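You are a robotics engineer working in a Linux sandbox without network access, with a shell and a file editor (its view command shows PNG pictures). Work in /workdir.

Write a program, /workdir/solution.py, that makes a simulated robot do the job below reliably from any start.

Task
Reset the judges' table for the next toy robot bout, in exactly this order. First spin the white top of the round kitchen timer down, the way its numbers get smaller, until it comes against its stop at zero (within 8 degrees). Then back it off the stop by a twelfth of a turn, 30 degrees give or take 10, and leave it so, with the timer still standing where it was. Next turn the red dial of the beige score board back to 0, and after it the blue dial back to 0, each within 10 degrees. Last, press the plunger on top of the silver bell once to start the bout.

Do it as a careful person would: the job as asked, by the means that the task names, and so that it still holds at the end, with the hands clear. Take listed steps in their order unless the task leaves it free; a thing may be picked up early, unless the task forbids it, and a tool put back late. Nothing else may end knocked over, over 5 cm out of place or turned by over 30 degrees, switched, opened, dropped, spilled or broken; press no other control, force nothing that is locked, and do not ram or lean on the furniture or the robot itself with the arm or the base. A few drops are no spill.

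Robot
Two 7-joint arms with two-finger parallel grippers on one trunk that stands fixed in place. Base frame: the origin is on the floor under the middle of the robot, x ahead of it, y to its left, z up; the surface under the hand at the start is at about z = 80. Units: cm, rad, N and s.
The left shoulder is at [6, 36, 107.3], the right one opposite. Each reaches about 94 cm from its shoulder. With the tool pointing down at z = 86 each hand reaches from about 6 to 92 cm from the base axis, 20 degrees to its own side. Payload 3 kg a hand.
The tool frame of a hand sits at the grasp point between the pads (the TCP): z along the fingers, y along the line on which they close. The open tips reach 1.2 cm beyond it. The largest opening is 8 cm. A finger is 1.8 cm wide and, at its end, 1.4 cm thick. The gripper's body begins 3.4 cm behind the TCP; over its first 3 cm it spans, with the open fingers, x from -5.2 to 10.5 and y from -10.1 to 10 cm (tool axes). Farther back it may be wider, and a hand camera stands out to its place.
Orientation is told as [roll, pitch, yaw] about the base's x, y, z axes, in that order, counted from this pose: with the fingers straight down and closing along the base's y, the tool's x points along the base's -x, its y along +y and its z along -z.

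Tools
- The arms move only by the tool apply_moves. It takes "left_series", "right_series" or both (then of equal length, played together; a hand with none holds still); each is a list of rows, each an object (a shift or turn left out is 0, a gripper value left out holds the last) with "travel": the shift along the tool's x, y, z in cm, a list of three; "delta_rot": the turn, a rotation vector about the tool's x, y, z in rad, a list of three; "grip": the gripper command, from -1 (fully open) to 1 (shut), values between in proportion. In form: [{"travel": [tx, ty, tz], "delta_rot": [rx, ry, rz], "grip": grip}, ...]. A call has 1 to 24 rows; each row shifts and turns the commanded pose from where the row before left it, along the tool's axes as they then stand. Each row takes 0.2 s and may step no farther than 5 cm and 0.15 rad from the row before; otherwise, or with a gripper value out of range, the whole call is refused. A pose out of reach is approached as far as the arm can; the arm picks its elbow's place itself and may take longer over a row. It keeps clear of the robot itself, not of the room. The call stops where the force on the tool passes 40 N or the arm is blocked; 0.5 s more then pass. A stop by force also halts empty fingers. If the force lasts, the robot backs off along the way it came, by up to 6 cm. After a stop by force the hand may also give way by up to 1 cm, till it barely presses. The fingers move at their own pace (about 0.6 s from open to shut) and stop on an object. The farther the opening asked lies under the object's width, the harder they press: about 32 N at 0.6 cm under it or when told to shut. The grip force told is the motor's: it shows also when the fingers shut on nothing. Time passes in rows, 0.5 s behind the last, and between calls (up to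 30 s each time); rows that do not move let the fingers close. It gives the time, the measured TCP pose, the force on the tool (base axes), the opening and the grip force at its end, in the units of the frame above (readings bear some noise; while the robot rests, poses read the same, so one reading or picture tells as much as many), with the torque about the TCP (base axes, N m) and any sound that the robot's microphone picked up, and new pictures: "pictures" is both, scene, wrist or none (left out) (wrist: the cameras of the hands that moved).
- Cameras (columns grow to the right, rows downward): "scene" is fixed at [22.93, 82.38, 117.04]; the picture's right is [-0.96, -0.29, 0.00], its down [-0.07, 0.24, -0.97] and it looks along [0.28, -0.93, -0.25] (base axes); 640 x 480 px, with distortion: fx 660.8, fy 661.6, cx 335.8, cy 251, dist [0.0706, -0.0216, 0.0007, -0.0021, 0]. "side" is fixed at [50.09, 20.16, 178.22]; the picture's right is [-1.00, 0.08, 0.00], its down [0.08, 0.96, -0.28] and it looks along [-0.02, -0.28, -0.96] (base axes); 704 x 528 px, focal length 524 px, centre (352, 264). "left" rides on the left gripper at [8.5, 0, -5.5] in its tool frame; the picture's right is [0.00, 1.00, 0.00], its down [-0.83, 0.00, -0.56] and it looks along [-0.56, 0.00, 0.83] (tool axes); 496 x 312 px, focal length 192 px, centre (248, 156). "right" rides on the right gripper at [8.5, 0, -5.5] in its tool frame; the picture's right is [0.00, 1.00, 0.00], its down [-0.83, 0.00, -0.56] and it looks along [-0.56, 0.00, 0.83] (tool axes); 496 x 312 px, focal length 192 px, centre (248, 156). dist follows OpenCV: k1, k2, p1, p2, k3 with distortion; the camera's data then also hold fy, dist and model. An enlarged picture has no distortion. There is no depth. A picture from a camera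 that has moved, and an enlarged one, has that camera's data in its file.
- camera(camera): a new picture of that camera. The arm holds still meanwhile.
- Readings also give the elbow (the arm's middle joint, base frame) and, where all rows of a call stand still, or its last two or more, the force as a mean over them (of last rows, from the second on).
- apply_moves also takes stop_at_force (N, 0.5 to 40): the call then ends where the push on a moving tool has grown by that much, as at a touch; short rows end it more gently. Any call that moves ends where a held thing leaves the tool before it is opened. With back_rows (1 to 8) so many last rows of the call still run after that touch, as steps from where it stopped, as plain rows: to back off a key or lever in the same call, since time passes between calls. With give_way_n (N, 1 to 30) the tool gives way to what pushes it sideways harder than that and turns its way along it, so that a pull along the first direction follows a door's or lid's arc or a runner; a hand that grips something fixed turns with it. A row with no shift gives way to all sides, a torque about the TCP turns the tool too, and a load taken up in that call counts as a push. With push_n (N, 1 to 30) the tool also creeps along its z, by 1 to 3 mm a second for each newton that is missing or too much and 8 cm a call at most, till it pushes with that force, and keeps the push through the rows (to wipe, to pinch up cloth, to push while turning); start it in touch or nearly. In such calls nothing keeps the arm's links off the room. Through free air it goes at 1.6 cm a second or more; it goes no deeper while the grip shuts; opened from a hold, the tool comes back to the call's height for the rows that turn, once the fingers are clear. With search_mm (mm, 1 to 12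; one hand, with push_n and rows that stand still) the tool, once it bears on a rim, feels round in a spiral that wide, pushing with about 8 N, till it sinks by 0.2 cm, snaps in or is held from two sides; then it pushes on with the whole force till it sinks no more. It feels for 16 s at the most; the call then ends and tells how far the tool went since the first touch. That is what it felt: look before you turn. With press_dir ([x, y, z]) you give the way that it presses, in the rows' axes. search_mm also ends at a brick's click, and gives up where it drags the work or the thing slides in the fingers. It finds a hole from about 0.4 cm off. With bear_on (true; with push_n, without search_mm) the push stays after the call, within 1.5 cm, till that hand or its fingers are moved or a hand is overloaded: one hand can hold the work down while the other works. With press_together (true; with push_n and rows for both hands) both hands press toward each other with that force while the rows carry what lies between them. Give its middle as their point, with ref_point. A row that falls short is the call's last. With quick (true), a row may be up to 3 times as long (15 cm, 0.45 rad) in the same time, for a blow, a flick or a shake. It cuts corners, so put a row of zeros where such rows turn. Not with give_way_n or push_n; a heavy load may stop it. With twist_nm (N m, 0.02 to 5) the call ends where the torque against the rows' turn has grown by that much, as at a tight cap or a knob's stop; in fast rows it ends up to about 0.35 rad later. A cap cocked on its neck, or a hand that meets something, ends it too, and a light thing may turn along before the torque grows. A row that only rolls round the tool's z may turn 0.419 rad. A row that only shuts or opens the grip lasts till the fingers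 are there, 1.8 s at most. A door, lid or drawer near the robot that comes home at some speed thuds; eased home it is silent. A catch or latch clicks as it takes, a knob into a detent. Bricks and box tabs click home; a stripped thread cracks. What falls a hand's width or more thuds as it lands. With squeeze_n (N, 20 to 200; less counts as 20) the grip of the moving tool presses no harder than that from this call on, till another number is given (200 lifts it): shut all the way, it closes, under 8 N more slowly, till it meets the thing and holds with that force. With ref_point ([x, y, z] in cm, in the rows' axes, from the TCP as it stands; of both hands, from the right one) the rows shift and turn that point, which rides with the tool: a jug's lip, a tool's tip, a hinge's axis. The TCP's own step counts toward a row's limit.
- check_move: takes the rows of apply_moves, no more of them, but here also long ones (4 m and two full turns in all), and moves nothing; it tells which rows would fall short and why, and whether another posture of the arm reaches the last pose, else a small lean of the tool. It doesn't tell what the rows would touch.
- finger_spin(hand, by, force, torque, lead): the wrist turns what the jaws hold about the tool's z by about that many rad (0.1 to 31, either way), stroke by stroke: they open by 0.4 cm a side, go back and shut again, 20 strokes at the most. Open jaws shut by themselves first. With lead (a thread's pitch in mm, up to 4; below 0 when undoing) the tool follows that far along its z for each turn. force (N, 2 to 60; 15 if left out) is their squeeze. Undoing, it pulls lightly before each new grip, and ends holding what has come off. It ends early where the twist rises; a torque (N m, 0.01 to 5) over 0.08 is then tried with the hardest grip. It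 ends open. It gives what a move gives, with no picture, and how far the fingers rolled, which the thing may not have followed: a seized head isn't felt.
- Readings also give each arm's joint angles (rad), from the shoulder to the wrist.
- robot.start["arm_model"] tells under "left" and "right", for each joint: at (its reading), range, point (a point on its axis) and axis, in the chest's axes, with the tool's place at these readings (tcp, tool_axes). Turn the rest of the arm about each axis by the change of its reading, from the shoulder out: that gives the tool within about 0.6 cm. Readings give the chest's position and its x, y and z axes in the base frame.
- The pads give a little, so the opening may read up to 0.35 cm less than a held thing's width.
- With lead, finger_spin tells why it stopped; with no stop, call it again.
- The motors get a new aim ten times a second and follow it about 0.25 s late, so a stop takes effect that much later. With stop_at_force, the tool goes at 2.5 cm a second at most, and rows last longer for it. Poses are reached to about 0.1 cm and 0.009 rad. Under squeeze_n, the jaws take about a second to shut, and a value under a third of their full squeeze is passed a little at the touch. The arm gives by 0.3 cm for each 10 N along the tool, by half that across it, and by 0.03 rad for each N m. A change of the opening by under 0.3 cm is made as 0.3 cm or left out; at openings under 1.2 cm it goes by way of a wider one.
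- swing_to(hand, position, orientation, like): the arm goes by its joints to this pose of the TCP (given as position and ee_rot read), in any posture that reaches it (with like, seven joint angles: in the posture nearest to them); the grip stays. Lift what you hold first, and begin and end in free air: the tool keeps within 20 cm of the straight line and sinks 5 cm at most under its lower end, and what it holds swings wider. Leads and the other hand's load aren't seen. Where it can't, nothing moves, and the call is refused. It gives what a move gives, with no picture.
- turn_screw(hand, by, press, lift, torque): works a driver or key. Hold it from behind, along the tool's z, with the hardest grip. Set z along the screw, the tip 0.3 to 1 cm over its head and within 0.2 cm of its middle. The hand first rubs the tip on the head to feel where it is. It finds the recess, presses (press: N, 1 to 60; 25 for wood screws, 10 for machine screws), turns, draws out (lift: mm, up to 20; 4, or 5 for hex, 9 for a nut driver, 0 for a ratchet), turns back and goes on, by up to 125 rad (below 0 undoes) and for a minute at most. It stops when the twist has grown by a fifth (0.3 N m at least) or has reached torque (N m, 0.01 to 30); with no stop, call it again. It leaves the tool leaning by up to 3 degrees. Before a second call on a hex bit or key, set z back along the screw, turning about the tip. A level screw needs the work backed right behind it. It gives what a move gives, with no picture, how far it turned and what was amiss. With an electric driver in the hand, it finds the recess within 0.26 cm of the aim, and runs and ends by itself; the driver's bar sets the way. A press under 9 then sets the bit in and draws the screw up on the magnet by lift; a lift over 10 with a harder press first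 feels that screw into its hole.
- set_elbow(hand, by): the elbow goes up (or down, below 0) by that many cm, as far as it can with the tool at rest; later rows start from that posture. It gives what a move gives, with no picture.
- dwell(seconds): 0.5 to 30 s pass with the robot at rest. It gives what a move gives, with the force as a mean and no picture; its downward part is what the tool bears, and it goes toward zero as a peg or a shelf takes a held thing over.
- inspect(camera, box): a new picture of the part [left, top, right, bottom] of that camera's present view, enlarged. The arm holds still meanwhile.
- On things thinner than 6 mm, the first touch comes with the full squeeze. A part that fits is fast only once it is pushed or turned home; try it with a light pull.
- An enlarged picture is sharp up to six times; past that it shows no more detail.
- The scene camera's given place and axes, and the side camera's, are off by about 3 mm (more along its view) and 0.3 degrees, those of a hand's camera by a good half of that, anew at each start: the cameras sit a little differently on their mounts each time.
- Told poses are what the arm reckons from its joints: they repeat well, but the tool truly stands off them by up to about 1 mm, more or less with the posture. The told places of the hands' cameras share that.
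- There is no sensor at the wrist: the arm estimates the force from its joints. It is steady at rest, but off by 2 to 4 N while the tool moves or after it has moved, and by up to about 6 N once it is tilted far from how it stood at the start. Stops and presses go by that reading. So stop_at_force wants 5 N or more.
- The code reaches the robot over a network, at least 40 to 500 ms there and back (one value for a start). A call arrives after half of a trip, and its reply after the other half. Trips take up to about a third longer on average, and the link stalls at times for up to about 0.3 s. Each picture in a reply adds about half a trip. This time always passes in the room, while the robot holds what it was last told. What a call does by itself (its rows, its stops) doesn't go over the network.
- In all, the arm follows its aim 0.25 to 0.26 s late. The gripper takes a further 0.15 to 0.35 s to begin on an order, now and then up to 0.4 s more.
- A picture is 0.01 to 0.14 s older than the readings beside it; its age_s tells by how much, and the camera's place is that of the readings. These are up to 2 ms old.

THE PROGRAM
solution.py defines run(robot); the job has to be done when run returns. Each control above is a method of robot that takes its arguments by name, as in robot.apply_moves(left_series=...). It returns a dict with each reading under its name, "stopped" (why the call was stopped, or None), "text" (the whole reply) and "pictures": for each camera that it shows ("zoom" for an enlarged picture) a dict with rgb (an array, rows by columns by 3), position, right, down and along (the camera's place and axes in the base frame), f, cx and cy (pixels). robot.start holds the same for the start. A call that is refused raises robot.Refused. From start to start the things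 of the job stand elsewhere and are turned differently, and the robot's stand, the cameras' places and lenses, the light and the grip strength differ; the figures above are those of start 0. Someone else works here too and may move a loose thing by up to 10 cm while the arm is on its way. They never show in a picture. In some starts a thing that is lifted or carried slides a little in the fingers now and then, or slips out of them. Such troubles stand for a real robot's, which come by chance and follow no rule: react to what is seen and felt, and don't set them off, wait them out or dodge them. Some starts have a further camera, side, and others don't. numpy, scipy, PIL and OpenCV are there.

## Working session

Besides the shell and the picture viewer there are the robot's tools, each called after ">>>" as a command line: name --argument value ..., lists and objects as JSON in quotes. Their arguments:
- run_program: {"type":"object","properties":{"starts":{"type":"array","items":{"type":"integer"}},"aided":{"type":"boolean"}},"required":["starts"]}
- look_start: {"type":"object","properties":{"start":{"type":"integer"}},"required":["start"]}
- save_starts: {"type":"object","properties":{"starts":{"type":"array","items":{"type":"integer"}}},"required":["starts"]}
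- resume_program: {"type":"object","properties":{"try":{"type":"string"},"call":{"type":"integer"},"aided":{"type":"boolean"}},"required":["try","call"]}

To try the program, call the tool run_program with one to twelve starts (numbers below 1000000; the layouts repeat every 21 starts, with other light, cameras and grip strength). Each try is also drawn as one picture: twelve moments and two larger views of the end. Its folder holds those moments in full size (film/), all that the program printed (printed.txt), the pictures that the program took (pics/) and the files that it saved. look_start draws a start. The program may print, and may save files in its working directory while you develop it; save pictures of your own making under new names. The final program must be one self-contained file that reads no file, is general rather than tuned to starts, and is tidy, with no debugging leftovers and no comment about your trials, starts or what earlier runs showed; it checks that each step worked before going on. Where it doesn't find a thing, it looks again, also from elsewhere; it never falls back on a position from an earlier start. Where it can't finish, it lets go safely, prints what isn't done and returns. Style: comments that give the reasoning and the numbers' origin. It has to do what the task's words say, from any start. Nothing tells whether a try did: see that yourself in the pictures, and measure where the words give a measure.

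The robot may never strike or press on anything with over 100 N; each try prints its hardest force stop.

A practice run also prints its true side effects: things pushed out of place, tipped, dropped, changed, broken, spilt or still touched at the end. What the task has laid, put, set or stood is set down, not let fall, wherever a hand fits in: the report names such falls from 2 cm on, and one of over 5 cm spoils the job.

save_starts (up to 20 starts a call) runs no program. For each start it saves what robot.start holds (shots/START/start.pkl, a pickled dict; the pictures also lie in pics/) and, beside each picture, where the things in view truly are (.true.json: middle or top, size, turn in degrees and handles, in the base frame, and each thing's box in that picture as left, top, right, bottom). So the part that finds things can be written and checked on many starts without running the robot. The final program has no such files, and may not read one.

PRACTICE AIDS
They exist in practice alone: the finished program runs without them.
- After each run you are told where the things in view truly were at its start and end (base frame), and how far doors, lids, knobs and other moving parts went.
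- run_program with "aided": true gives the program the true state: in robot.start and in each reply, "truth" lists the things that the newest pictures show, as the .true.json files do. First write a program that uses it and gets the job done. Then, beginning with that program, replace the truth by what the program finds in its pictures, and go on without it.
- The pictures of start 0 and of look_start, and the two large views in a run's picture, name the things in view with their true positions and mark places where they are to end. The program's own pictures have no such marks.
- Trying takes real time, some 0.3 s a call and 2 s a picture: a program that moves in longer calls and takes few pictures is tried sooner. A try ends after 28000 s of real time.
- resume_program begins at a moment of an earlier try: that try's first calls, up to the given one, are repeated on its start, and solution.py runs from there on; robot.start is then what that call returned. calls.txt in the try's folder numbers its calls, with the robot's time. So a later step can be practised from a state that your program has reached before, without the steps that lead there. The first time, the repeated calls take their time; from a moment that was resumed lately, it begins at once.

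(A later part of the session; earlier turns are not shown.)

```bash
cd /workdir && md5sum solution.py dev/solution_v3.py && wc -l solution.py
```

```text
d581ee9e32e8d44debdf38846be2d32e  solution.py
d581ee9e32e8d44debdf38846be2d32e  dev/solution_v3.py
1030 solution.py
```

>>> run_program --starts '[23258,24036,24814,25592,26370,27148,27926,28704,29482,30260]'

```text
start 23258: the program ran to its end; ended at 194 s after 111 calls; force stops 0; side effects: none; picture: runs/036_start23258/film.png
truly, at the start (base frame, cm): dial middle [56.8, -3.2, 84.8], turned to 119.3 degrees (shut 0.0, open 355.0); red score dial middle [63.5, -23.9, 81.7], turned to 80.0 degrees (shut 0.0, open 200.0); blue score dial middle [62.4, -32.9, 81.7], turned to 40.0 degrees (shut 0.0, open 200.0); bell plunger middle [44.9, -19.0, 86.1], slid to -0.0 (shut 0.0, open 0.6); kitchen timer middle [56.8, -3.2, 81.7], turned 53.0 degrees; blue armour brick middle [67.0, 21.3, 84.2], turned 4.0 degrees; white flipper toy robot rear wheels middle [67.4, 21.3, 81.1], turned to -0.0 degrees (shut 0.0, open 360.0); bout bell middle [44.9, -19.0, 82.6], turned -96.0 degrees; white flipper toy robot middle [71.1, 21.6, 81.9], turned 4.0 degrees; grey scoop of the white robot middle [72.8, 21.7, 82.4], turned to -0.0 degrees (shut 0.0, open 70.0); white flipper toy robot front wheels middle [71.8, 21.6, 81.1], turned to -0.0 degrees (shut 0.0, open 360.0); trophy cup middle [70.1, -11.7, 85.3], turned -106.0 degrees
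truly, at the end (base frame, cm): dial middle [57.4, -2.9, 84.8], turned to 27.3 degrees (shut 0.0, open 355.0); red score dial middle [63.2, -23.8, 81.7], turned to -0.0 degrees (shut 0.0, open 200.0); blue score dial middle [62.2, -32.8, 81.7], turned to 0.0 degrees (shut 0.0, open 200.0); bell plunger middle [44.9, -19.0, 86.1], slid to -0.0 (shut 0.0, open 0.6); blue armour brick middle [73.8, 58.0, 84.2], turned 19.0 degrees; bout bell middle [44.9, -19.0, 82.6], turned -96.0 degrees; blue armour brick middle [67.0, 21.3, 84.2], turned 4.0 degrees; green flipper toy robot rear wheels middle [74.2, 58.1, 81.1], turned to -0.0 degrees (shut 0.0, open 360.0); green flipper toy robot middle [77.7, 59.3, 81.9], turned 19.0 degrees; white flipper toy robot rear wheels middle [67.4, 21.3, 81.1], turned to -0.0 degrees (shut 0.0, open 360.0); white flipper toy robot middle [71.1, 21.6, 81.9], turned 4.0 degrees; grey scoop of the green robot middle [79.3, 59.9, 82.4], turned to -0.0 degrees (shut 0.0, open 70.0); green flipper toy robot front wheels middle [78.4, 59.6, 81.1], turned to -0.0 degrees (shut 0.0, open 360.0); grey scoop of the white robot middle [72.8, 21.7, 82.4], turned to -0.0 degrees (shut 0.0, open 70.0); white flipper toy robot front wheels middle [71.8, 21.6, 81.1], turned to -0.0 degrees (shut 0.0, open 360.0)
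truly, parts that move: dial turns from 0 (shut) to 355 (open) degrees: 119.3 at the start, -0 to 119.3 on the way, 27.3 at the end; red score dial turns from 0 (shut) to 200 (open) degrees: 80 at the start, 0 to 80.1 on the way, -0 at the end; blue score dial turns from 0 (shut) to 200 (open) degrees: 40 at the start, -0 to 40 on the way, 0 at the end; bell plunger slides from 0 (shut) to 6 (open) mm: -0 at the start, -0 to 5.5 on the way, -0 at the end; white flipper toy robot rear wheels turns from 0 (shut) to 360 (open) degrees: -0 at the start, -0 to -0 on the way, -0 at the end; grey scoop of the white robot turns from 0 (shut) to 70 (open) degrees: -0 at the start, -0 to -0 on the way, -0 at the end; white flipper toy robot front wheels turns from 0 (shut) to 360 (open) degrees: -0 at the start, -0 to -0 on the way, -0 at the end; green flipper toy robot rear wheels turns from 0 (shut) to 360 (open) degrees: -0 at the start, -0 to -0 on the way, -0 at the end
The timer shows 115.7 degrees.
The timer shows 47.1 degrees.
The timer shows 0.1 degrees.
The timer shows 34.6 degrees.
The red dial is 79.7 degrees from 0.
The red dial is 0.0 degrees from 0.
The blue dial is 40.3 degrees from 0.
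The blue dial is -0.1 degrees from 0.
The bell is rung.
The table is reset; by now the timer is at about 27 degrees.

start 24036: the program ran to its end; ended at 196 s after 131 calls; force stops 1, the hardest at 40 N; side effects: none; picture: runs/036_start24036/film.png
truly, at the start (base frame, cm): dial middle [42.4, 20.1, 84.8], turned to 119.3 degrees (shut 0.0, open 355.0); red score dial middle [71.0, -5.7, 81.7], turned to 80.0 degrees (shut 0.0, open 200.0); blue score dial middle [71.7, -14.7, 81.7], turned to 40.0 degrees (shut 0.0, open 200.0); bell plunger middle [51.8, -4.5, 86.1], slid to -0.0 (shut 0.0, open 0.6); blue armour brick middle [65.6, 39.4, 84.2], turned 15.0 degrees; kitchen timer middle [42.4, 20.1, 81.7], turned -90.0 degrees; white flipper toy robot rear wheels middle [66.0, 39.5, 81.1], turned to -0.0 degrees (shut 0.0, open 360.0); white flipper toy robot middle [69.6, 40.4, 81.9], turned 15.0 degrees; grey scoop of the white robot middle [71.2, 40.9, 82.4], turned to -0.0 degrees (shut 0.0, open 70.0); trophy cup middle [75.9, 7.7, 85.3], turned -95.0 degrees; bout bell middle [51.8, -4.5, 82.6], turned -85.0 degrees; sponge middle [83.2, 44.4, 81.6]
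truly, at the end (base frame, cm): dial middle [43.0, 19.7, 84.8], turned to 25.8 degrees (shut 0.0, open 355.0); red score dial middle [70.7, -5.6, 81.7], turned to 0.5 degrees (shut 0.0, open 200.0); blue score dial middle [71.5, -14.6, 81.7], turned to 0.0 degrees (shut 0.0, open 200.0); bell plunger middle [51.8, -4.5, 86.1], slid to -0.0 (shut 0.0, open 0.6); blue armour brick middle [65.6, 39.4, 84.2], turned 15.0 degrees; white flipper toy robot rear wheels middle [66.0, 39.5, 81.1], turned to -0.0 degrees (shut 0.0, open 360.0); white flipper toy robot middle [69.6, 40.4, 81.9], turned 15.0 degrees; grey scoop of the white robot middle [71.2, 40.9, 82.4], turned to -0.0 degrees (shut 0.0, open 70.0); kitchen timer middle [43.0, 19.7, 81.7], turned -86.0 degrees
truly, parts that move: dial turns from 0 (shut) to 355 (open) degrees: 119.3 at the start, -0 to 119.3 on the way, 25.8 at the end; red score dial turns from 0 (shut) to 200 (open) degrees: 80 at the start, 0.5 to 80 on the way, 0.5 at the end; blue score dial turns from 0 (shut) to 200 (open) degrees: 40 at the start, -0 to 40 on the way, 0 at the end; bell plunger slides from 0 (shut) to 6 (open) mm: -0 at the start, -0 to 6 on the way, -0 at the end; white flipper toy robot rear wheels turns from 0 (shut) to 360 (open) degrees: -0 at the start, -0 to -0 on the way, -0 at the end; grey scoop of the white robot turns from 0 (shut) to 70 (open) degrees: -0 at the start, -0 to -0 on the way, -0 at the end; white flipper toy robot front wheels turns from 0 (shut) to 360 (open) degrees: -0 at the start, -0 to -0 on the way, -0 at the end; kitchen scale tare button slides from 0 (shut) to 2 (open) mm: -0 at the start, -0 to -0 on the way, -0 at the end
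The timer shows 115.3 degrees.
The timer shows 46.4 degrees.
Looking again: turning the timer was stopped (stopped in row 5 (left hand): the force on the tool passed its limit at 40 N (the readings are from after the stop); the commanded pose is now the measured one).
The timer shows 22.8 degrees.
The timer shows 0.0 degrees.
The timer shows 33.2 degrees.
The red dial is 79.4 degrees from 0.
The red dial is 0.1 degrees from 0.
The blue dial is 40.3 degrees from 0.
The blue dial is -0.3 degrees from 0.
The bell is rung.
The table is reset; by now the timer is at about 26 degrees.

start 24814: the program ran to its end; ended at 184 s after 117 calls; force stops 0; side effects: none; picture: runs/036_start24814/film.png
truly, at the start (base frame, cm): dial middle [47.7, 19.4, 84.8], turned to 119.3 degrees (shut 0.0, open 355.0); red score dial middle [64.1, -8.8, 81.7], turned to 80.0 degrees (shut 0.0, open 200.0); blue score dial middle [64.8, -17.7, 81.7], turned to 40.0 degrees (shut 0.0, open 200.0); bell plunger middle [45.0, -7.6, 86.1], slid to -0.0 (shut 0.0, open 0.6); trophy cup middle [59.6, 20.0, 85.3], turned -95.0 degrees; blue armour brick middle [58.7, 36.3, 84.2], turned 15.0 degrees; bout bell middle [45.0, -7.6, 82.6], turned -85.0 degrees; grey scoop of the white robot middle [64.3, 37.8, 82.4], turned to -0.0 degrees (shut 0.0, open 70.0); kitchen timer middle [47.7, 19.4, 81.7], turned -47.0 degrees; white flipper toy robot middle [62.7, 37.3, 81.9], turned 15.0 degrees; white flipper toy robot rear wheels middle [59.1, 36.4, 81.1], turned to -0.0 degrees (shut 0.0, open 360.0); white flipper toy robot front wheels middle [63.3, 37.5, 81.1], turned to -0.0 degrees (shut 0.0, open 360.0); sponge middle [76.3, 41.4, 81.6]; rubber stamp middle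 [91.2, 8.5, 83.8], turned -77.0 degrees; index card middle [78.9, -11.6, 80.0], turned -82.0 degrees; marker pen middle [86.0, -0.5, 80.9], turned -3.0 degrees
truly, at the end (base frame, cm): dial middle [47.6, 19.4, 84.8], turned to 26.8 degrees (shut 0.0, open 355.0); red score dial middle [63.9, -8.6, 81.7], turned to 0.5 degrees (shut 0.0, open 200.0); blue score dial middle [64.7, -17.7, 81.7], turned to -0.0 degrees (shut 0.0, open 200.0); bell plunger middle [45.0, -7.6, 86.1], slid to -0.0 (shut 0.0, open 0.6); blue armour brick middle [58.7, 36.3, 84.2], turned 15.0 degrees; white flipper toy robot rear wheels middle [59.1, 36.4, 81.1], turned to -0.0 degrees (shut 0.0, open 360.0); white flipper toy robot middle [62.7, 37.3, 81.9], turned 15.0 degrees; grey scoop of the white robot middle [64.3, 37.8, 82.4], turned to -0.0 degrees (shut 0.0, open 70.0); white flipper toy robot front wheels middle [63.3, 37.5, 81.1], turned to -0.0 degrees (shut 0.0, open 360.0); kitchen timer middle [47.6, 19.4, 81.7], turned -44.0 degrees; trophy cup middle [59.6, 20.0, 85.3], turned -95.0 degrees; sponge middle [76.3, 41.4, 81.6]
truly, parts that move: dial turns from 0 (shut) to 355 (open) degrees: 119.3 at the start, -0 to 119.3 on the way, 26.8 at the end; red score dial turns from 0 (shut) to 200 (open) degrees: 80 at the start, 0.5 to 80 on the way, 0.5 at the end; blue score dial turns from 0 (shut) to 200 (open) degrees: 40 at the start, -0 to 40 on the way, -0 at the end; bell plunger slides from 0 (shut) to 6 (open) mm: -0 at the start, -0 to 6 on the way, -0 at the end; grey scoop of the white robot turns from 0 (shut) to 70 (open) degrees: -0 at the start, -0 to -0 on the way, -0 at the end; white flipper toy robot rear wheels turns from 0 (shut) to 360 (open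) degrees: -0 at the start, -0 to -0 on the way, -0 at the end; white flipper toy robot front wheels turns from 0 (shut) to 360 (open) degrees: -0 at the start, -0 to -0 on the way, -0 at the end
The timer shows 114.9 degrees.
The timer shows 42.9 degrees.
The timer shows 0.0 degrees.
The timer shows 32.9 degrees.
The red dial is 79.3 degrees from 0.
The red dial is 0.4 degrees from 0.
The blue dial is 40.0 degrees from 0.
The blue dial is -0.3 degrees from 0.
The bell is rung.
The table is reset; by now the timer is at about 27 degrees.

start 25592: the program ran to its end; ended at 210 s after 119 calls; force stops 0; side effects: none; picture: runs/036_start25592/film.png
truly, at the start (base frame, cm): dial middle [52.4, 19.7, 84.8], turned to 119.3 degrees (shut 0.0, open 355.0); red score dial middle [69.0, -12.0, 81.7], turned to 80.0 degrees (shut 0.0, open 200.0); blue score dial middle [69.1, -21.0, 81.7], turned to 40.0 degrees (shut 0.0, open 200.0); bell plunger middle [49.9, -9.6, 86.1], slid to -0.0 (shut 0.0, open 0.6); trophy cup middle [66.4, 8.5, 85.3], turned -99.0 degrees; kitchen timer middle [52.4, 19.7, 81.7], turned 39.0 degrees; blue armour brick middle [66.3, 33.3, 84.2], turned 11.0 degrees; white flipper toy robot rear wheels middle [66.7, 33.4, 81.1], turned to -0.0 degrees (shut 0.0, open 360.0); white flipper toy robot middle [70.4, 34.1, 81.9], turned 11.0 degrees; grey scoop of the white robot middle [72.0, 34.5, 82.4], turned to -0.0 degrees (shut 0.0, open 70.0); white flipper toy robot front wheels middle [71.0, 34.3, 81.1], turned to -0.0 degrees (shut 0.0, open 360.0); bout bell middle [49.9, -9.6, 82.6], turned -89.0 degrees
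truly, at the end (base frame, cm): dial middle [52.8, 19.6, 84.8], turned to 28.9 degrees (shut 0.0, open 355.0); red score dial middle [68.7, -11.8, 81.7], turned to 1.0 degrees (shut 0.0, open 200.0); blue score dial middle [68.9, -20.9, 81.7], turned to 0.0 degrees (shut 0.0, open 200.0); bell plunger middle [49.8, -9.5, 86.1], slid to -0.0 (shut 0.0, open 0.6); blue armour brick middle [66.3, 33.3, 84.2], turned 11.0 degrees; white flipper toy robot rear wheels middle [66.7, 33.4, 81.1], turned to -0.0 degrees (shut 0.0, open 360.0); white flipper toy robot middle [70.4, 34.1, 81.9], turned 11.0 degrees; grey scoop of the white robot middle [72.0, 34.5, 82.4], turned to -0.0 degrees (shut 0.0, open 70.0); white flipper toy robot front wheels middle [71.0, 34.3, 81.1], turned to -0.0 degrees (shut 0.0, open 360.0); kitchen timer middle [52.8, 19.6, 81.7], turned 43.0 degrees; green flipper toy robot rear wheels middle [68.5, 70.8, 81.1], turned to -0.0 degrees (shut 0.0, open 360.0); green flipper toy robot middle [71.8, 72.5, 81.9], turned 26.0 degrees
truly, parts that move: dial turns from 0 (shut) to 355 (open) degrees: 119.3 at the start, -0 to 119.3 on the way, 28.9 at the end; red score dial turns from 0 (shut) to 200 (open) degrees: 80 at the start, 1 to 80 on the way, 1 at the end; blue score dial turns from 0 (shut) to 200 (open) degrees: 40 at the start, -0 to 40 on the way, 0 at the end; bell plunger slides from 0 (shut) to 6 (open) mm: -0 at the start, -0 to 6 on the way, -0 at the end; white flipper toy robot rear wheels turns from 0 (shut) to 360 (open) degrees: -0 at the start, -0 to -0 on the way, -0 at the end; grey scoop of the white robot turns from 0 (shut) to 70 (open) degrees: -0 at the start, -0 to -0 on the way, -0 at the end; white flipper toy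 robot front wheels turns from 0 (shut) to 360 (open) degrees: -0 at the start, -0 to -0 on the way, -0 at the end; green flipper toy robot rear wheels turns from 0 (shut) to 360 (open) degrees: -0 at the start, -0 to -0 on the way, -0 at the end
The timer shows 115.1 degrees.
The timer shows 43.8 degrees.
The timer shows 0.0 degrees.
The timer shows 36.2 degrees.
The red dial is 79.3 degrees from 0.
The red dial is 0.9 degrees from 0.
The blue dial is 40.1 degrees from 0.
The blue dial is -0.1 degrees from 0.
The bell is rung.
The table is reset; by now the timer is at about 28 degrees.

start 26370: the program ran to its end; ended at 184 s after 124 calls; force stops 0; side effects: none; picture: runs/036_start26370/film.png
truly, at the start (base frame, cm): dial middle [41.4, 28.7, 84.8], turned to 119.3 degrees (shut 0.0, open 355.0); red score dial middle [62.9, -11.4, 81.7], turned to 80.0 degrees (shut 0.0, open 200.0); blue score dial middle [62.6, -20.4, 81.7], turned to 40.0 degrees (shut 0.0, open 200.0); bell plunger middle [43.9, -8.2, 86.1], slid to -0.0 (shut 0.0, open 0.6); blue armour brick middle [62.3, 33.9, 84.2], turned 9.0 degrees; trophy cup middle [55.3, 1.6, 85.3], turned -101.0 degrees; grey scoop of the white robot middle [68.0, 34.8, 82.4], turned to -0.0 degrees (shut 0.0, open 70.0); white flipper toy robot middle [66.3, 34.6, 81.9], turned 9.0 degrees; white flipper toy robot rear wheels middle [62.7, 34.0, 81.1], turned to -0.0 degrees (shut 0.0, open 360.0); white flipper toy robot front wheels middle [67.0, 34.7, 81.1], turned to -0.0 degrees (shut 0.0, open 360.0); index card middle [77.3, -15.8, 80.0], turned -88.0 degrees; kitchen timer middle [41.4, 28.7, 81.7], turned -118.0 degrees; sponge middle [80.3, 37.1, 81.6]; bout bell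 middle [43.9, -8.2, 82.6], turned -91.0 degrees; rubber stamp middle [91.6, 2.9, 83.8], turned -83.0 degrees; ink pad middle [91.7, -19.1, 80.8], turned -91.0 degrees
truly, at the end (base frame, cm): dial middle [41.7, 28.7, 84.8], turned to 28.3 degrees (shut 0.0, open 355.0); red score dial middle [62.6, -11.3, 81.7], turned to 0.0 degrees (shut 0.0, open 200.0); blue score dial middle [62.4, -20.4, 81.7], turned to -0.0 degrees (shut 0.0, open 200.0); bell plunger middle [43.9, -8.2, 86.1], slid to -0.0 (shut 0.0, open 0.6); blue armour brick middle [62.3, 33.9, 84.2], turned 9.0 degrees; kitchen timer middle [41.7, 28.7, 81.7], turned -112.0 degrees; white flipper toy robot rear wheels middle [62.7, 34.0, 81.1], turned to -0.0 degrees (shut 0.0, open 360.0); white flipper toy robot middle [66.3, 34.6, 81.9], turned 9.0 degrees; grey scoop of the white robot middle [68.0, 34.8, 82.4], turned to -0.0 degrees (shut 0.0, open 70.0); white flipper toy robot front wheels middle [67.0, 34.7, 81.1], turned to -0.0 degrees (shut 0.0, open 360.0); green flipper toy robot rear wheels middle [66.1, 71.3, 81.1], turned to -0.0 degrees (shut 0.0, open 360.0); green flipper toy robot middle [69.5, 72.8, 81.9], turned 24.0 degrees; sponge middle [80.3, 37.1, 81.6]
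truly, parts that move: dial turns from 0 (shut) to 355 (open) degrees: 119.3 at the start, -0 to 119.3 on the way, 28.3 at the end; red score dial turns from 0 (shut) to 200 (open) degrees: 80 at the start, -0 to 80 on the way, 0 at the end; blue score dial turns from 0 (shut) to 200 (open) degrees: 40 at the start, -0 to 40 on the way, -0 at the end; bell plunger slides from 0 (shut) to 6 (open) mm: -0 at the start, -0 to 6 on the way, -0 at the end; grey scoop of the white robot turns from 0 (shut) to 70 (open) degrees: -0 at the start, -0 to -0 on the way, -0 at the end; white flipper toy robot rear wheels turns from 0 (shut) to 360 (open) degrees: -0 at the start, -0 to -0 on the way, -0 at the end; white flipper toy robot front wheels turns from 0 (shut) to 360 (open) degrees: -0 at the start, -0 to -0 on the way, -0 at the end; green flipper toy robot rear wheels turns from 0 (shut) to 360 (open) degrees: -0 at the start, -0 to -0 on the way, -0 at the end
The timer shows 114.4 degrees.
The timer shows 46.0 degrees.
The timer shows 0.1 degrees.
The timer shows 36.2 degrees.
The red dial is 79.6 degrees from 0.
The red dial is 40.5 degrees from 0.
The red dial is 0.0 degrees from 0.
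The blue dial is 40.4 degrees from 0.
The blue dial is -0.0 degrees from 0.
The bell is rung.
The table is reset; by now the timer is at about 28 degrees.

start 27148: the program ran to its end; ended at 194 s after 119 calls; force stops 0; side effects: none; picture: runs/036_start27148/film.png
truly, at the start (base frame, cm): dial middle [46.5, 30.5, 84.8], turned to 119.3 degrees (shut 0.0, open 355.0); red score dial middle [63.4, -8.4, 81.7], turned to 80.0 degrees (shut 0.0, open 200.0); blue score dial middle [64.1, -17.4, 81.7], turned to 40.0 degrees (shut 0.0, open 200.0); bell plunger middle [44.3, -7.1, 86.1], slid to -0.0 (shut 0.0, open 0.6); blue armour brick middle [58.4, 36.7, 84.2], turned 15.0 degrees; grey scoop of the white robot middle [64.0, 38.1, 82.4], turned to -0.0 degrees (shut 0.0, open 70.0); white flipper toy robot middle [62.3, 37.7, 81.9], turned 15.0 degrees; white flipper toy robot rear wheels middle [58.8, 36.8, 81.1], turned to -0.0 degrees (shut 0.0, open 360.0); white flipper toy robot front wheels middle [63.0, 37.9, 81.1], turned to -0.0 degrees (shut 0.0, open 360.0); kitchen timer middle [46.5, 30.5, 81.7], turned -59.0 degrees; sponge middle [76.0, 41.6, 81.6]; trophy cup middle [72.5, 5.2, 85.3], turned -95.0 degrees; bout bell middle [44.3, -7.1, 82.6], turned -85.0 degrees; index card middle [78.2, -11.4, 80.0], turned -82.0 degrees; rubber stamp middle [90.7, 8.7, 83.8], turned -77.0 degrees; marker pen middle [85.4, -0.3, 80.9], turned -3.0 degrees
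truly, at the end (base frame, cm): dial middle [46.9, 30.4, 84.8], turned to 27.1 degrees (shut 0.0, open 355.0); red score dial middle [63.2, -8.3, 81.7], turned to 0.3 degrees (shut 0.0, open 200.0); blue score dial middle [63.9, -17.4, 81.7], turned to -0.0 degrees (shut 0.0, open 200.0); bell plunger middle [44.2, -7.1, 86.1], slid to -0.0 (shut 0.0, open 0.6); blue armour brick middle [58.4, 36.7, 84.2], turned 15.0 degrees; white flipper toy robot rear wheels middle [58.8, 36.8, 81.1], turned to -0.0 degrees (shut 0.0, open 360.0); white flipper toy robot middle [62.3, 37.7, 81.9], turned 15.0 degrees; kitchen timer middle [46.9, 30.4, 81.7], turned -55.0 degrees; grey scoop of the white robot middle [64.0, 38.1, 82.4], turned to -0.0 degrees (shut 0.0, open 70.0); white flipper toy robot front wheels middle [63.0, 37.9, 81.1], turned to -0.0 degrees (shut 0.0, open 360.0); sponge middle [76.0, 41.6, 81.6]; green flipper toy robot middle [61.7, 76.0, 81.9], turned 30.0 degrees; grey scoop of the green robot middle [63.2, 76.9, 82.4], turned to -0.0 degrees (shut 0.0, open 70.0)
truly, parts that move: dial turns from 0 (shut) to 355 (open) degrees: 119.3 at the start, -0 to 119.3 on the way, 27.1 at the end; red score dial turns from 0 (shut) to 200 (open) degrees: 80 at the start, 0.3 to 80 on the way, 0.3 at the end; blue score dial turns from 0 (shut) to 200 (open) degrees: 40 at the start, -0 to 40 on the way, -0 at the end; bell plunger slides from 0 (shut) to 6 (open) mm: -0 at the start, -0 to 6 on the way, -0 at the end; grey scoop of the white robot turns from 0 (shut) to 70 (open) degrees: -0 at the start, -0 to -0 on the way, -0 at the end; white flipper toy robot rear wheels turns from 0 (shut) to 360 (open) degrees: -0 at the start, -0 to -0 on the way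, -0 at the end; white flipper toy robot front wheels turns from 0 (shut) to 360 (open) degrees: -0 at the start, -0 to -0 on the way, -0 at the end; grey scoop of the green robot turns from 0 (shut) to 70 (open) degrees: -0 at the start, -0 to -0 on the way, -0 at the end
The timer shows 114.7 degrees.
The timer shows 43.6 degrees.
The timer shows 0.1 degrees.
The timer shows 34.4 degrees.
The red dial is 79.5 degrees from 0.
The red dial is 0.4 degrees from 0.
The blue dial is 40.2 degrees from 0.
The blue dial is -0.0 degrees from 0.
The bell is rung.
The table is reset; by now the timer is at about 27 degrees.

start 27926: the program ran to its end; ended at 170 s after 113 calls; force stops 0; side effects: none; picture: runs/036_start27926/film.png
truly, at the start (base frame, cm): dial middle [35.7, 45.4, 84.8], turned to 119.3 degrees (shut 0.0, open 355.0); red score dial middle [57.5, -12.7, 81.7], turned to 80.0 degrees (shut 0.0, open 200.0); blue score dial middle [56.4, -21.6, 81.7], turned to 40.0 degrees (shut 0.0, open 200.0); bell plunger middle [38.9, -7.9, 86.1], slid to -0.0 (shut 0.0, open 0.6); blue armour brick middle [60.7, 32.6, 84.2], turned 4.0 degrees; trophy cup middle [58.3, 14.9, 85.3], turned -106.0 degrees; grey scoop of the white robot middle [66.5, 33.0, 82.4], turned to -0.0 degrees (shut 0.0, open 70.0); white flipper toy robot middle [64.8, 32.9, 81.9], turned 4.0 degrees; white flipper toy robot front wheels middle [65.5, 32.9, 81.1], turned to -0.0 degrees (shut 0.0, open 360.0); index card middle [71.4, -18.3, 80.0], turned -93.0 degrees; sponge middle [79.0, 34.2, 81.6]; ink pad middle [85.5, -22.8, 80.8], turned -96.0 degrees; bout bell middle [38.9, -7.9, 82.6], turned -96.0 degrees; marker pen middle [80.5, -8.7, 80.9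], turned -14.0 degrees; kitchen timer middle [35.7, 45.4, 81.7], turned 3.0 degrees
truly, at the end (base frame, cm): dial middle [35.9, 45.2, 84.8], turned to 30.5 degrees (shut 0.0, open 355.0); red score dial middle [57.2, -12.5, 81.7], turned to 0.7 degrees (shut 0.0, open 200.0); blue score dial middle [56.3, -21.6, 81.7], turned to 0.0 degrees (shut 0.0, open 200.0); bell plunger middle [38.9, -7.9, 86.1], slid to -0.0 (shut 0.0, open 0.6); kitchen timer middle [35.9, 45.2, 81.7], turned 7.0 degrees; blue armour brick middle [60.7, 32.6, 84.2], turned 4.0 degrees; white flipper toy robot middle [64.8, 32.9, 81.9], turned 4.0 degrees; grey scoop of the white robot middle [66.5, 33.0, 82.4], turned to -0.0 degrees (shut 0.0, open 70.0); white flipper toy robot front wheels middle [65.5, 32.9, 81.1], turned to -0.0 degrees (shut 0.0, open 360.0); blue armour brick middle [67.3, 69.3, 84.2], turned 19.0 degrees; green flipper toy robot rear wheels middle [67.7, 69.5, 81.1], turned to -0.0 degrees (shut 0.0, open 360.0); trophy cup middle [58.3, 14.9, 85.3], turned -106.0 degrees; green flipper toy robot middle [71.2, 70.7, 81.9], turned 19.0 degrees; sponge middle [79.0, 34.2, 81.6]; grey scoop of the green robot middle [72.8, 71.2, 82.4], turned to -0.0 degrees (shut 0.0, open 70.0); green flipper toy robot front wheels middle [71.9, 70.9, 81.1], turned to -0.0 degrees (shut 0.0, open 360.0)
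truly, parts that move: dial turns from 0 (shut) to 355 (open) degrees: 119.3 at the start, -0 to 119.3 on the way, 30.5 at the end; red score dial turns from 0 (shut) to 200 (open) degrees: 80 at the start, 0.7 to 80 on the way, 0.7 at the end; blue score dial turns from 0 (shut) to 200 (open) degrees: 40 at the start, -0 to 40 on the way, 0 at the end; bell plunger slides from 0 (shut) to 6 (open) mm: -0 at the start, -0 to 6 on the way, -0 at the end; grey scoop of the white robot turns from 0 (shut) to 70 (open) degrees: -0 at the start, -0 to -0 on the way, -0 at the end; white flipper toy robot front wheels turns from 0 (shut) to 360 (open) degrees: -0 at the start, -0 to -0 on the way, -0 at the end; green flipper toy robot rear wheels turns from 0 (shut) to 360 (open) degrees: -0 at the start, -0 to -0 on the way, -0 at the end; white flipper toy robot rear wheels turns from 0 (shut) to 360 (open) degrees: -0 at the start, -0 to -0 on the way, -0 at the end
The timer shows 114.5 degrees.
The timer shows 45.7 degrees.
The timer shows 0.0 degrees.
The timer shows 36.6 degrees.
The red dial is 79.2 degrees from 0.
The red dial is 0.7 degrees from 0.
The blue dial is 40.2 degrees from 0.
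The blue dial is 0.1 degrees from 0.
The bell is rung.
The table is reset; by now the timer is at about 30 degrees.

start 28704: the program ran to its end; ended at 242 s after 135 calls; force stops 0; side effects: none; picture: runs/036_start28704/film.png
truly, at the start (base frame, cm): dial middle [50.4, 26.9, 84.8], turned to 119.3 degrees (shut 0.0, open 355.0); red score dial middle [70.0, -8.4, 81.7], turned to 80.0 degrees (shut 0.0, open 200.0); blue score dial middle [70.4, -17.4, 81.7], turned to 40.0 degrees (shut 0.0, open 200.0); bell plunger middle [50.9, -6.4, 86.1], slid to -0.0 (shut 0.0, open 0.6); trophy cup middle [60.6, 4.0, 85.3], turned -97.0 degrees; kitchen timer middle [50.4, 26.9, 81.7], turned -28.0 degrees; bout bell middle [50.9, -6.4, 82.6], turned -87.0 degrees; blue armour brick middle [66.4, 36.8, 84.2], turned 13.0 degrees; white flipper toy robot rear wheels middle [66.8, 36.9, 81.1], turned to -0.0 degrees (shut 0.0, open 360.0); white flipper toy robot middle [70.4, 37.7, 81.9], turned 13.0 degrees; grey scoop of the white robot middle [72.1, 38.1, 82.4], turned to -0.0 degrees (shut 0.0, open 70.0)
truly, at the end (base frame, cm): dial middle [50.7, 26.8, 84.8], turned to 25.0 degrees (shut 0.0, open 355.0); red score dial middle [69.8, -8.3, 81.7], turned to 0.4 degrees (shut 0.0, open 200.0); blue score dial middle [70.2, -17.4, 81.7], turned to -0.0 degrees (shut 0.0, open 200.0); bell plunger middle [50.8, -6.5, 86.1], slid to -0.0 (shut 0.0, open 0.6); blue armour brick middle [66.4, 36.8, 84.2], turned 13.0 degrees; kitchen timer middle [50.7, 26.8, 81.7], turned -26.0 degrees; white flipper toy robot rear wheels middle [66.8, 36.9, 81.1], turned to -0.0 degrees (shut 0.0, open 360.0); white flipper toy robot middle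 [70.4, 37.7, 81.9], turned 13.0 degrees; grey scoop of the white robot middle [72.1, 38.1, 82.4], turned to -0.0 degrees (shut 0.0, open 70.0); green flipper toy robot rear wheels middle [67.8, 74.4, 81.1], turned to -0.0 degrees (shut 0.0, open 360.0)
truly, parts that move: dial turns from 0 (shut) to 355 (open) degrees: 119.3 at the start, -0 to 119.3 on the way, 25 at the end; red score dial turns from 0 (shut) to 200 (open) degrees: 80 at the start, 0.4 to 80 on the way, 0.4 at the end; blue score dial turns from 0 (shut) to 200 (open) degrees: 40 at the start, -0 to 40 on the way, -0 at the end; bell plunger slides from 0 (shut) to 6 (open) mm: -0 at the start, -0 to 6 on the way, -0 at the end; white flipper toy robot rear wheels turns from 0 (shut) to 360 (open) degrees: -0 at the start, -0 to -0 on the way, -0 at the end; grey scoop of the white robot turns from 0 (shut) to 70 (open) degrees: -0 at the start, -0 to -0 on the way, -0 at the end; green flipper toy robot rear wheels turns from 0 (shut) to 360 (open) degrees: -0 at the start, -0 to -0 on the way, -0 at the end; white flipper toy robot front wheels turns from 0 (shut) to 360 (open) degrees: -0 at the start, -0 to -0 on the way, -0 at the end
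The timer shows 114.0 degrees.
The timer shows 43.4 degrees.
The timer shows 0.1 degrees.
The timer shows 34.4 degrees.
The red dial is 79.4 degrees from 0.
The red dial is 40.5 degrees from 0.
The red dial is 0.4 degrees from 0.
The blue dial is 40.2 degrees from 0.
The blue dial is -0.1 degrees from 0.
The bell is rung.
The table is reset; by now the timer is at about 25 degrees.

start 29482: the program ran to its end; ended at 184 s after 112 calls; force stops 0; side effects: none; picture: runs/036_start29482/film.png
truly, at the start (base frame, cm): dial middle [49.9, 16.2, 84.8], turned to 119.3 degrees (shut 0.0, open 355.0); red score dial middle [69.4, -11.4, 81.7], turned to 80.0 degrees (shut 0.0, open 200.0); blue score dial middle [69.9, -20.4, 81.7], turned to 40.0 degrees (shut 0.0, open 200.0); bell plunger middle [50.3, -9.7, 86.1], slid to -0.0 (shut 0.0, open 0.6); kitchen timer middle [49.9, 16.2, 81.7], turned -161.0 degrees; blue armour brick middle [65.3, 33.8, 84.2], turned 13.0 degrees; trophy cup middle [66.4, 6.5, 85.3], turned -97.0 degrees; white flipper toy robot rear wheels middle [65.7, 33.9, 81.1], turned to -0.0 degrees (shut 0.0, open 360.0); white flipper toy robot middle [69.3, 34.7, 81.9], turned 13.0 degrees; grey scoop of the white robot middle [71.0, 35.1, 82.4], turned to -0.0 degrees (shut 0.0, open 70.0); bout bell middle [50.3, -9.7, 82.6], turned -87.0 degrees; white flipper toy robot front wheels middle [70.0, 34.9, 81.1], turned to -0.0 degrees (shut 0.0, open 360.0)
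truly, at the end (base frame, cm): dial middle [50.1, 16.0, 84.8], turned to 28.7 degrees (shut 0.0, open 355.0); red score dial middle [69.2, -11.3, 81.7], turned to 0.1 degrees (shut 0.0, open 200.0); blue score dial middle [69.7, -20.4, 81.7], turned to 0.0 degrees (shut 0.0, open 200.0); bell plunger middle [50.3, -9.7, 86.1], slid to -0.0 (shut 0.0, open 0.6); blue armour brick middle [65.3, 33.8, 84.2], turned 13.0 degrees; white flipper toy robot rear wheels middle [65.7, 33.9, 81.1], turned to -0.0 degrees (shut 0.0, open 360.0); white flipper toy robot middle [69.3, 34.7, 81.9], turned 13.0 degrees; grey scoop of the white robot middle [71.0, 35.1, 82.4], turned to -0.0 degrees (shut 0.0, open 70.0); white flipper toy robot front wheels middle [70.0, 34.9, 81.1], turned to -0.0 degrees (shut 0.0, open 360.0); blue armour brick middle [65.9, 71.1, 84.2], turned 28.0 degrees; kitchen timer middle [50.1, 16.0, 81.7], turned -154.0 degrees; green flipper toy robot rear wheels middle [66.2, 71.3, 81.1], turned to -0.0 degrees (shut 0.0, open 360.0); green flipper toy robot middle [69.5, 73.1, 81.9], turned 28.0 degrees
truly, parts that move: dial turns from 0 (shut) to 355 (open) degrees: 119.3 at the start, -0 to 119.3 on the way, 28.7 at the end; red score dial turns from 0 (shut) to 200 (open) degrees: 80 at the start, 0.1 to 80 on the way, 0.1 at the end; blue score dial turns from 0 (shut) to 200 (open) degrees: 40 at the start, 0 to 40 on the way, 0 at the end; bell plunger slides from 0 (shut) to 6 (open) mm: -0 at the start, -0 to 6 on the way, -0 at the end; white flipper toy robot rear wheels turns from 0 (shut) to 360 (open) degrees: -0 at the start, -0 to -0 on the way, -0 at the end; grey scoop of the white robot turns from 0 (shut) to 70 (open) degrees: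 -0 at the start, -0 to -0 on the way, -0 at the end; white flipper toy robot front wheels turns from 0 (shut) to 360 (open) degrees: -0 at the start, -0 to -0 on the way, -0 at the end; green flipper toy robot rear wheels turns from 0 (shut) to 360 (open) degrees: -0 at the start, -0 to -0 on the way, -0 at the end
The timer shows 116.0 degrees.
The timer shows 45.6 degrees.
The timer shows 0.2 degrees.
The timer shows 35.9 degrees.
The red dial is 79.7 degrees from 0.
The red dial is -0.0 degrees from 0.
The blue dial is 40.2 degrees from 0.
The blue dial is -0.1 degrees from 0.
The bell is rung.
The table is reset; by now the timer is at about 29 degrees.

start 30260: the program ran to its end; ended at 165 s after 113 calls; force stops 0; side effects: none; picture: runs/036_start30260/film.png
truly, at the start (base frame, cm): dial middle [42.4, 21.1, 84.8], turned to 119.2 degrees (shut 0.0, open 355.0); red score dial middle [61.8, -17.7, 81.7], turned to 80.0 degrees (shut 0.0, open 200.0); blue score dial middle [61.6, -26.7, 81.7], turned to 40.0 degrees (shut 0.0, open 200.0); bell plunger middle [42.8, -14.8, 86.1], slid to -0.0 (shut 0.0, open 0.6); blue armour brick middle [60.6, 27.6, 84.2], turned 10.0 degrees; grey scoop of the white robot middle [66.3, 28.6, 82.4], turned to -0.0 degrees (shut 0.0, open 70.0); trophy cup middle [59.8, -8.0, 85.3], turned -100.0 degrees; white flipper toy robot middle [64.6, 28.3, 81.9], turned 10.0 degrees; white flipper toy robot front wheels middle [65.3, 28.4, 81.1], turned to -0.0 degrees (shut 0.0, open 360.0); white flipper toy robot rear wheels middle [61.0, 27.7, 81.1], turned to -0.0 degrees (shut 0.0, open 360.0); sponge middle [78.5, 31.1, 81.6]; bout bell middle [42.8, -14.8, 82.6], turned -90.0 degrees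; index card middle [76.3, -21.9, 80.0], turned -87.0 degrees; kitchen timer middle [42.4, 21.1, 81.7], turned -179.0 degrees; rubber stamp middle [90.4, -3.0, 83.8], turned -82.0 degrees; marker pen middle [84.3, -11.5, 80.9], turned -8.0 degrees
truly, at the end (base frame, cm): dial middle [42.3, 21.2, 84.8], turned to 28.7 degrees (shut 0.0, open 355.0); red score dial middle [61.5, -17.6, 81.7], turned to 1.0 degrees (shut 0.0, open 200.0); blue score dial middle [61.5, -26.7, 81.7], turned to -0.0 degrees (shut 0.0, open 200.0); bell plunger middle [42.8, -14.8, 86.1], slid to -0.0 (shut 0.0, open 0.6); blue armour brick middle [60.6, 27.6, 84.2], turned 10.0 degrees; white flipper toy robot rear wheels middle [61.0, 27.7, 81.1], turned to -0.0 degrees (shut 0.0, open 360.0); white flipper toy robot middle [64.6, 28.3, 81.9], turned 10.0 degrees; grey scoop of the white robot middle [66.3, 28.6, 82.4], turned to -0.0 degrees (shut 0.0, open 70.0); white flipper toy robot front wheels middle [65.3, 28.4, 81.1], turned to -0.0 degrees (shut 0.0, open 360.0); kitchen timer middle [42.3, 21.2, 81.7], turned 178.0 degrees; bout bell middle [42.8, -14.8, 82.6], turned -90.0 degrees; sponge middle [78.5, 31.1, 81.6]
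truly, parts that move: dial turns from 0 (shut) to 355 (open) degrees: 119.2 at the start, -0 to 119.2 on the way, 28.7 at the end; red score dial turns from 0 (shut) to 200 (open) degrees: 80 at the start, 0.8 to 80.2 on the way, 1 at the end; blue score dial turns from 0 (shut) to 200 (open) degrees: 40 at the start, -0 to 40 on the way, -0 at the end; bell plunger slides from 0 (shut) to 6 (open) mm: -0 at the start, -0 to 5.4 on the way, -0 at the end; grey scoop of the white robot turns from 0 (shut) to 70 (open) degrees: -0 at the start, -0 to -0 on the way, -0 at the end; white flipper toy robot front wheels turns from 0 (shut) to 360 (open) degrees: -0 at the start, -0 to -0 on the way, -0 at the end; white flipper toy robot rear wheels turns from 0 (shut) to 360 (open) degrees: -0 at the start, -0 to -0 on the way, -0 at the end
The timer shows 114.6 degrees.
The timer shows 52.8 degrees.
The timer shows 0.0 degrees.
The timer's base has slipped by 11 degrees: turning it back.
The timer shows 1.1 degrees.
The timer shows 34.9 degrees.
The red dial is 79.1 degrees from 0.
The red dial is 0.9 degrees from 0.
The blue dial is 40.7 degrees from 0.
The blue dial is 0.1 degrees from 0.
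The bell is rung.
The table is reset; by now the timer is at about 28 degrees.
```

View /workdir/runs/036_start24036/film.png

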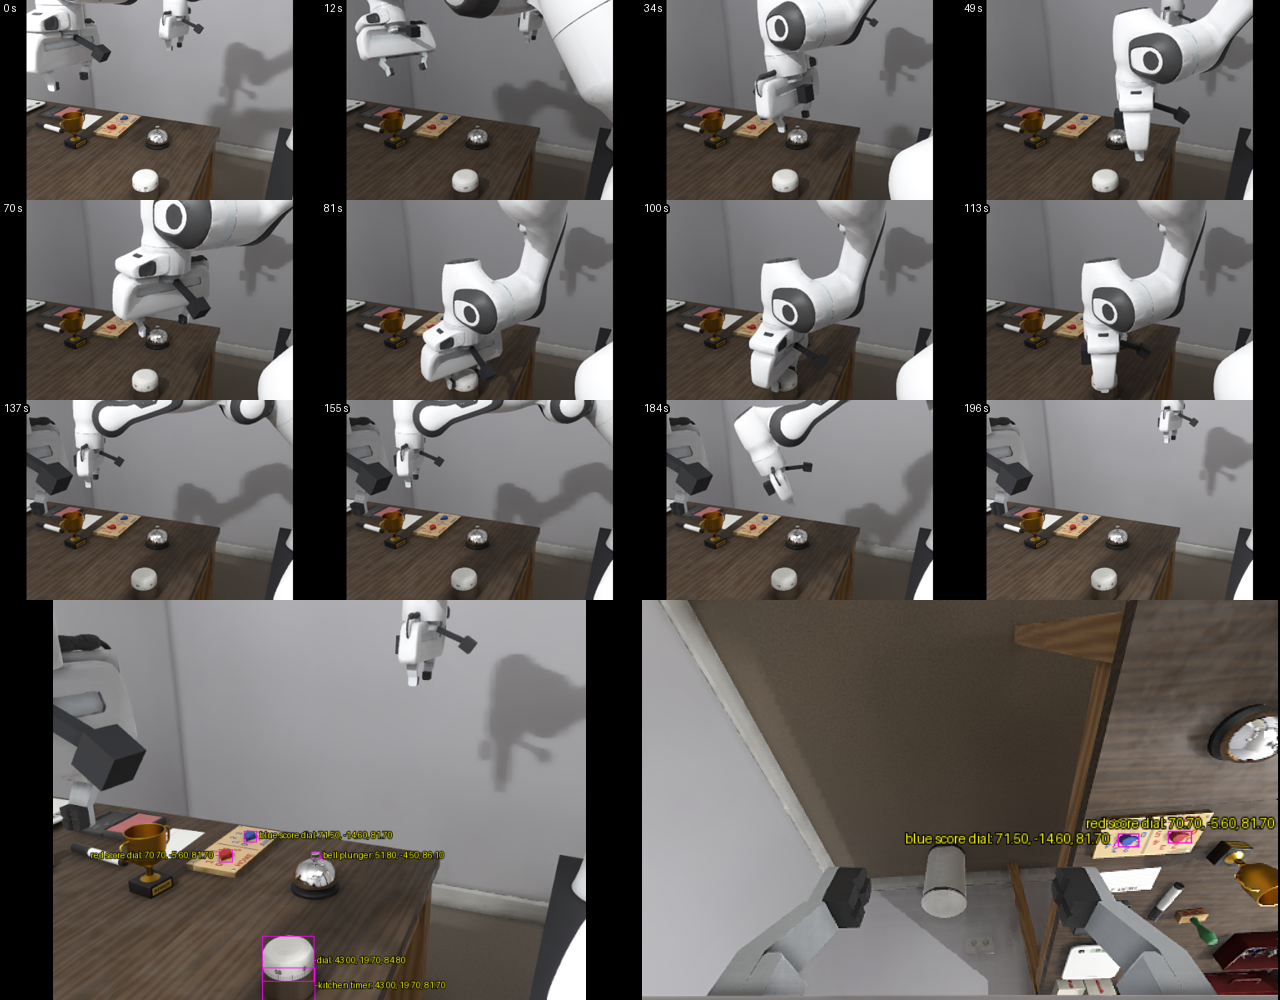

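```bash
cd /workdir && sed -n 25,75p runs/036_start24036/calls.txt | cut -c1-260; echo; echo ---- 26370; grep -n "" runs/036_start26370/calls.txt | sed -n 60,100p | cut -c1-220
```

```text
25 36.1 s apply_moves
26 36.2 s inspect
27 36.4 s inspect
28 38.8 s apply_moves
29 38.9 s inspect
30 39.1 s inspect
31 42.4 s apply_moves
32 42.5 s inspect
33 42.6 s inspect
34 44.5 s apply_moves
35 44.6 s inspect
36 44.7 s inspect
37 48.8 s apply_moves
38 48.9 s inspect
39 49.0 s inspect
40 50.9 s apply_moves
41 51.0 s inspect
42 51.2 s inspect
43 52.6 s apply_moves
44 52.8 s inspect
45 56.7 s apply_moves
46 58.3 s apply_moves
47 59.7 s apply_moves
48 61.1 s apply_moves
49 62.5 s apply_moves
50 64.9 s apply_moves
51 66.3 s apply_moves
52 69.5 s apply_moves
53 69.6 s inspect
54 69.8 s inspect
55 71.2 s apply_moves
56 71.3 s inspect
57 75.3 s apply_moves
58 76.9 s apply_moves
59 78.4 s apply_moves
60 79.8 s apply_moves
61 81.2 s apply_moves
62 82.7 s apply_moves
63 84.3 s apply_moves
64 85.5 s apply_moves
65 86.9 s apply_moves
66 87.0 s inspect
67 87.2 s inspect
68 88.6 s apply_moves
69 88.7 s inspect
70 88.9 s inspect
71 90.2 s apply_moves
72 90.2 s inspect
73 94.1 s apply_moves
74 96.3 s apply_moves
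75 97.7 s apply_moves

---- 26370
60:60 80.7 s apply_moves
61:61 82.7 s apply_moves
62:62 84.2 s apply_moves
63:63 87.1 s apply_moves
64:64 87.2 s inspect
65:65 87.3 s inspect
66:66 88.8 s apply_moves
67:67 88.9 s inspect
68:68 92.8 s apply_moves
69:69 94.9 s apply_moves
70:70 96.3 s apply_moves
71:71 97.7 s apply_moves
72:72 99.1 s apply_moves
73:73 100.7 s apply_moves
74:74 102.5 s apply_moves
75:75 104.3 s apply_moves
76:76 104.4 s inspect
77:77 104.7 s inspect
78:78 106.7 s apply_moves
79:79 109.7 s apply_moves
80:80 109.8 s inspect
81:81 111.4 s apply_moves
82:82 111.5 s inspect
83:83 113.4 s apply_moves
84:84 113.5 s inspect
85:85 115.6 s apply_moves
86:86 115.8 s inspect
87:87 120.8 s apply_moves
88:88 122.8 s apply_moves
89:89 124.6 s apply_moves
90:90 126.0 s apply_moves
91:91 128.0 s apply_moves
92:92 128.1 s inspect
93:93 130.4 s apply_moves
94:94 130.4 s inspect
95:95 135.4 s apply_moves
96:96 137.5 s apply_moves
97:97 139.7 s apply_moves
98:98 141.3 s apply_moves
99:99 145.0 s apply_moves
100:100 145.2 s inspect
```

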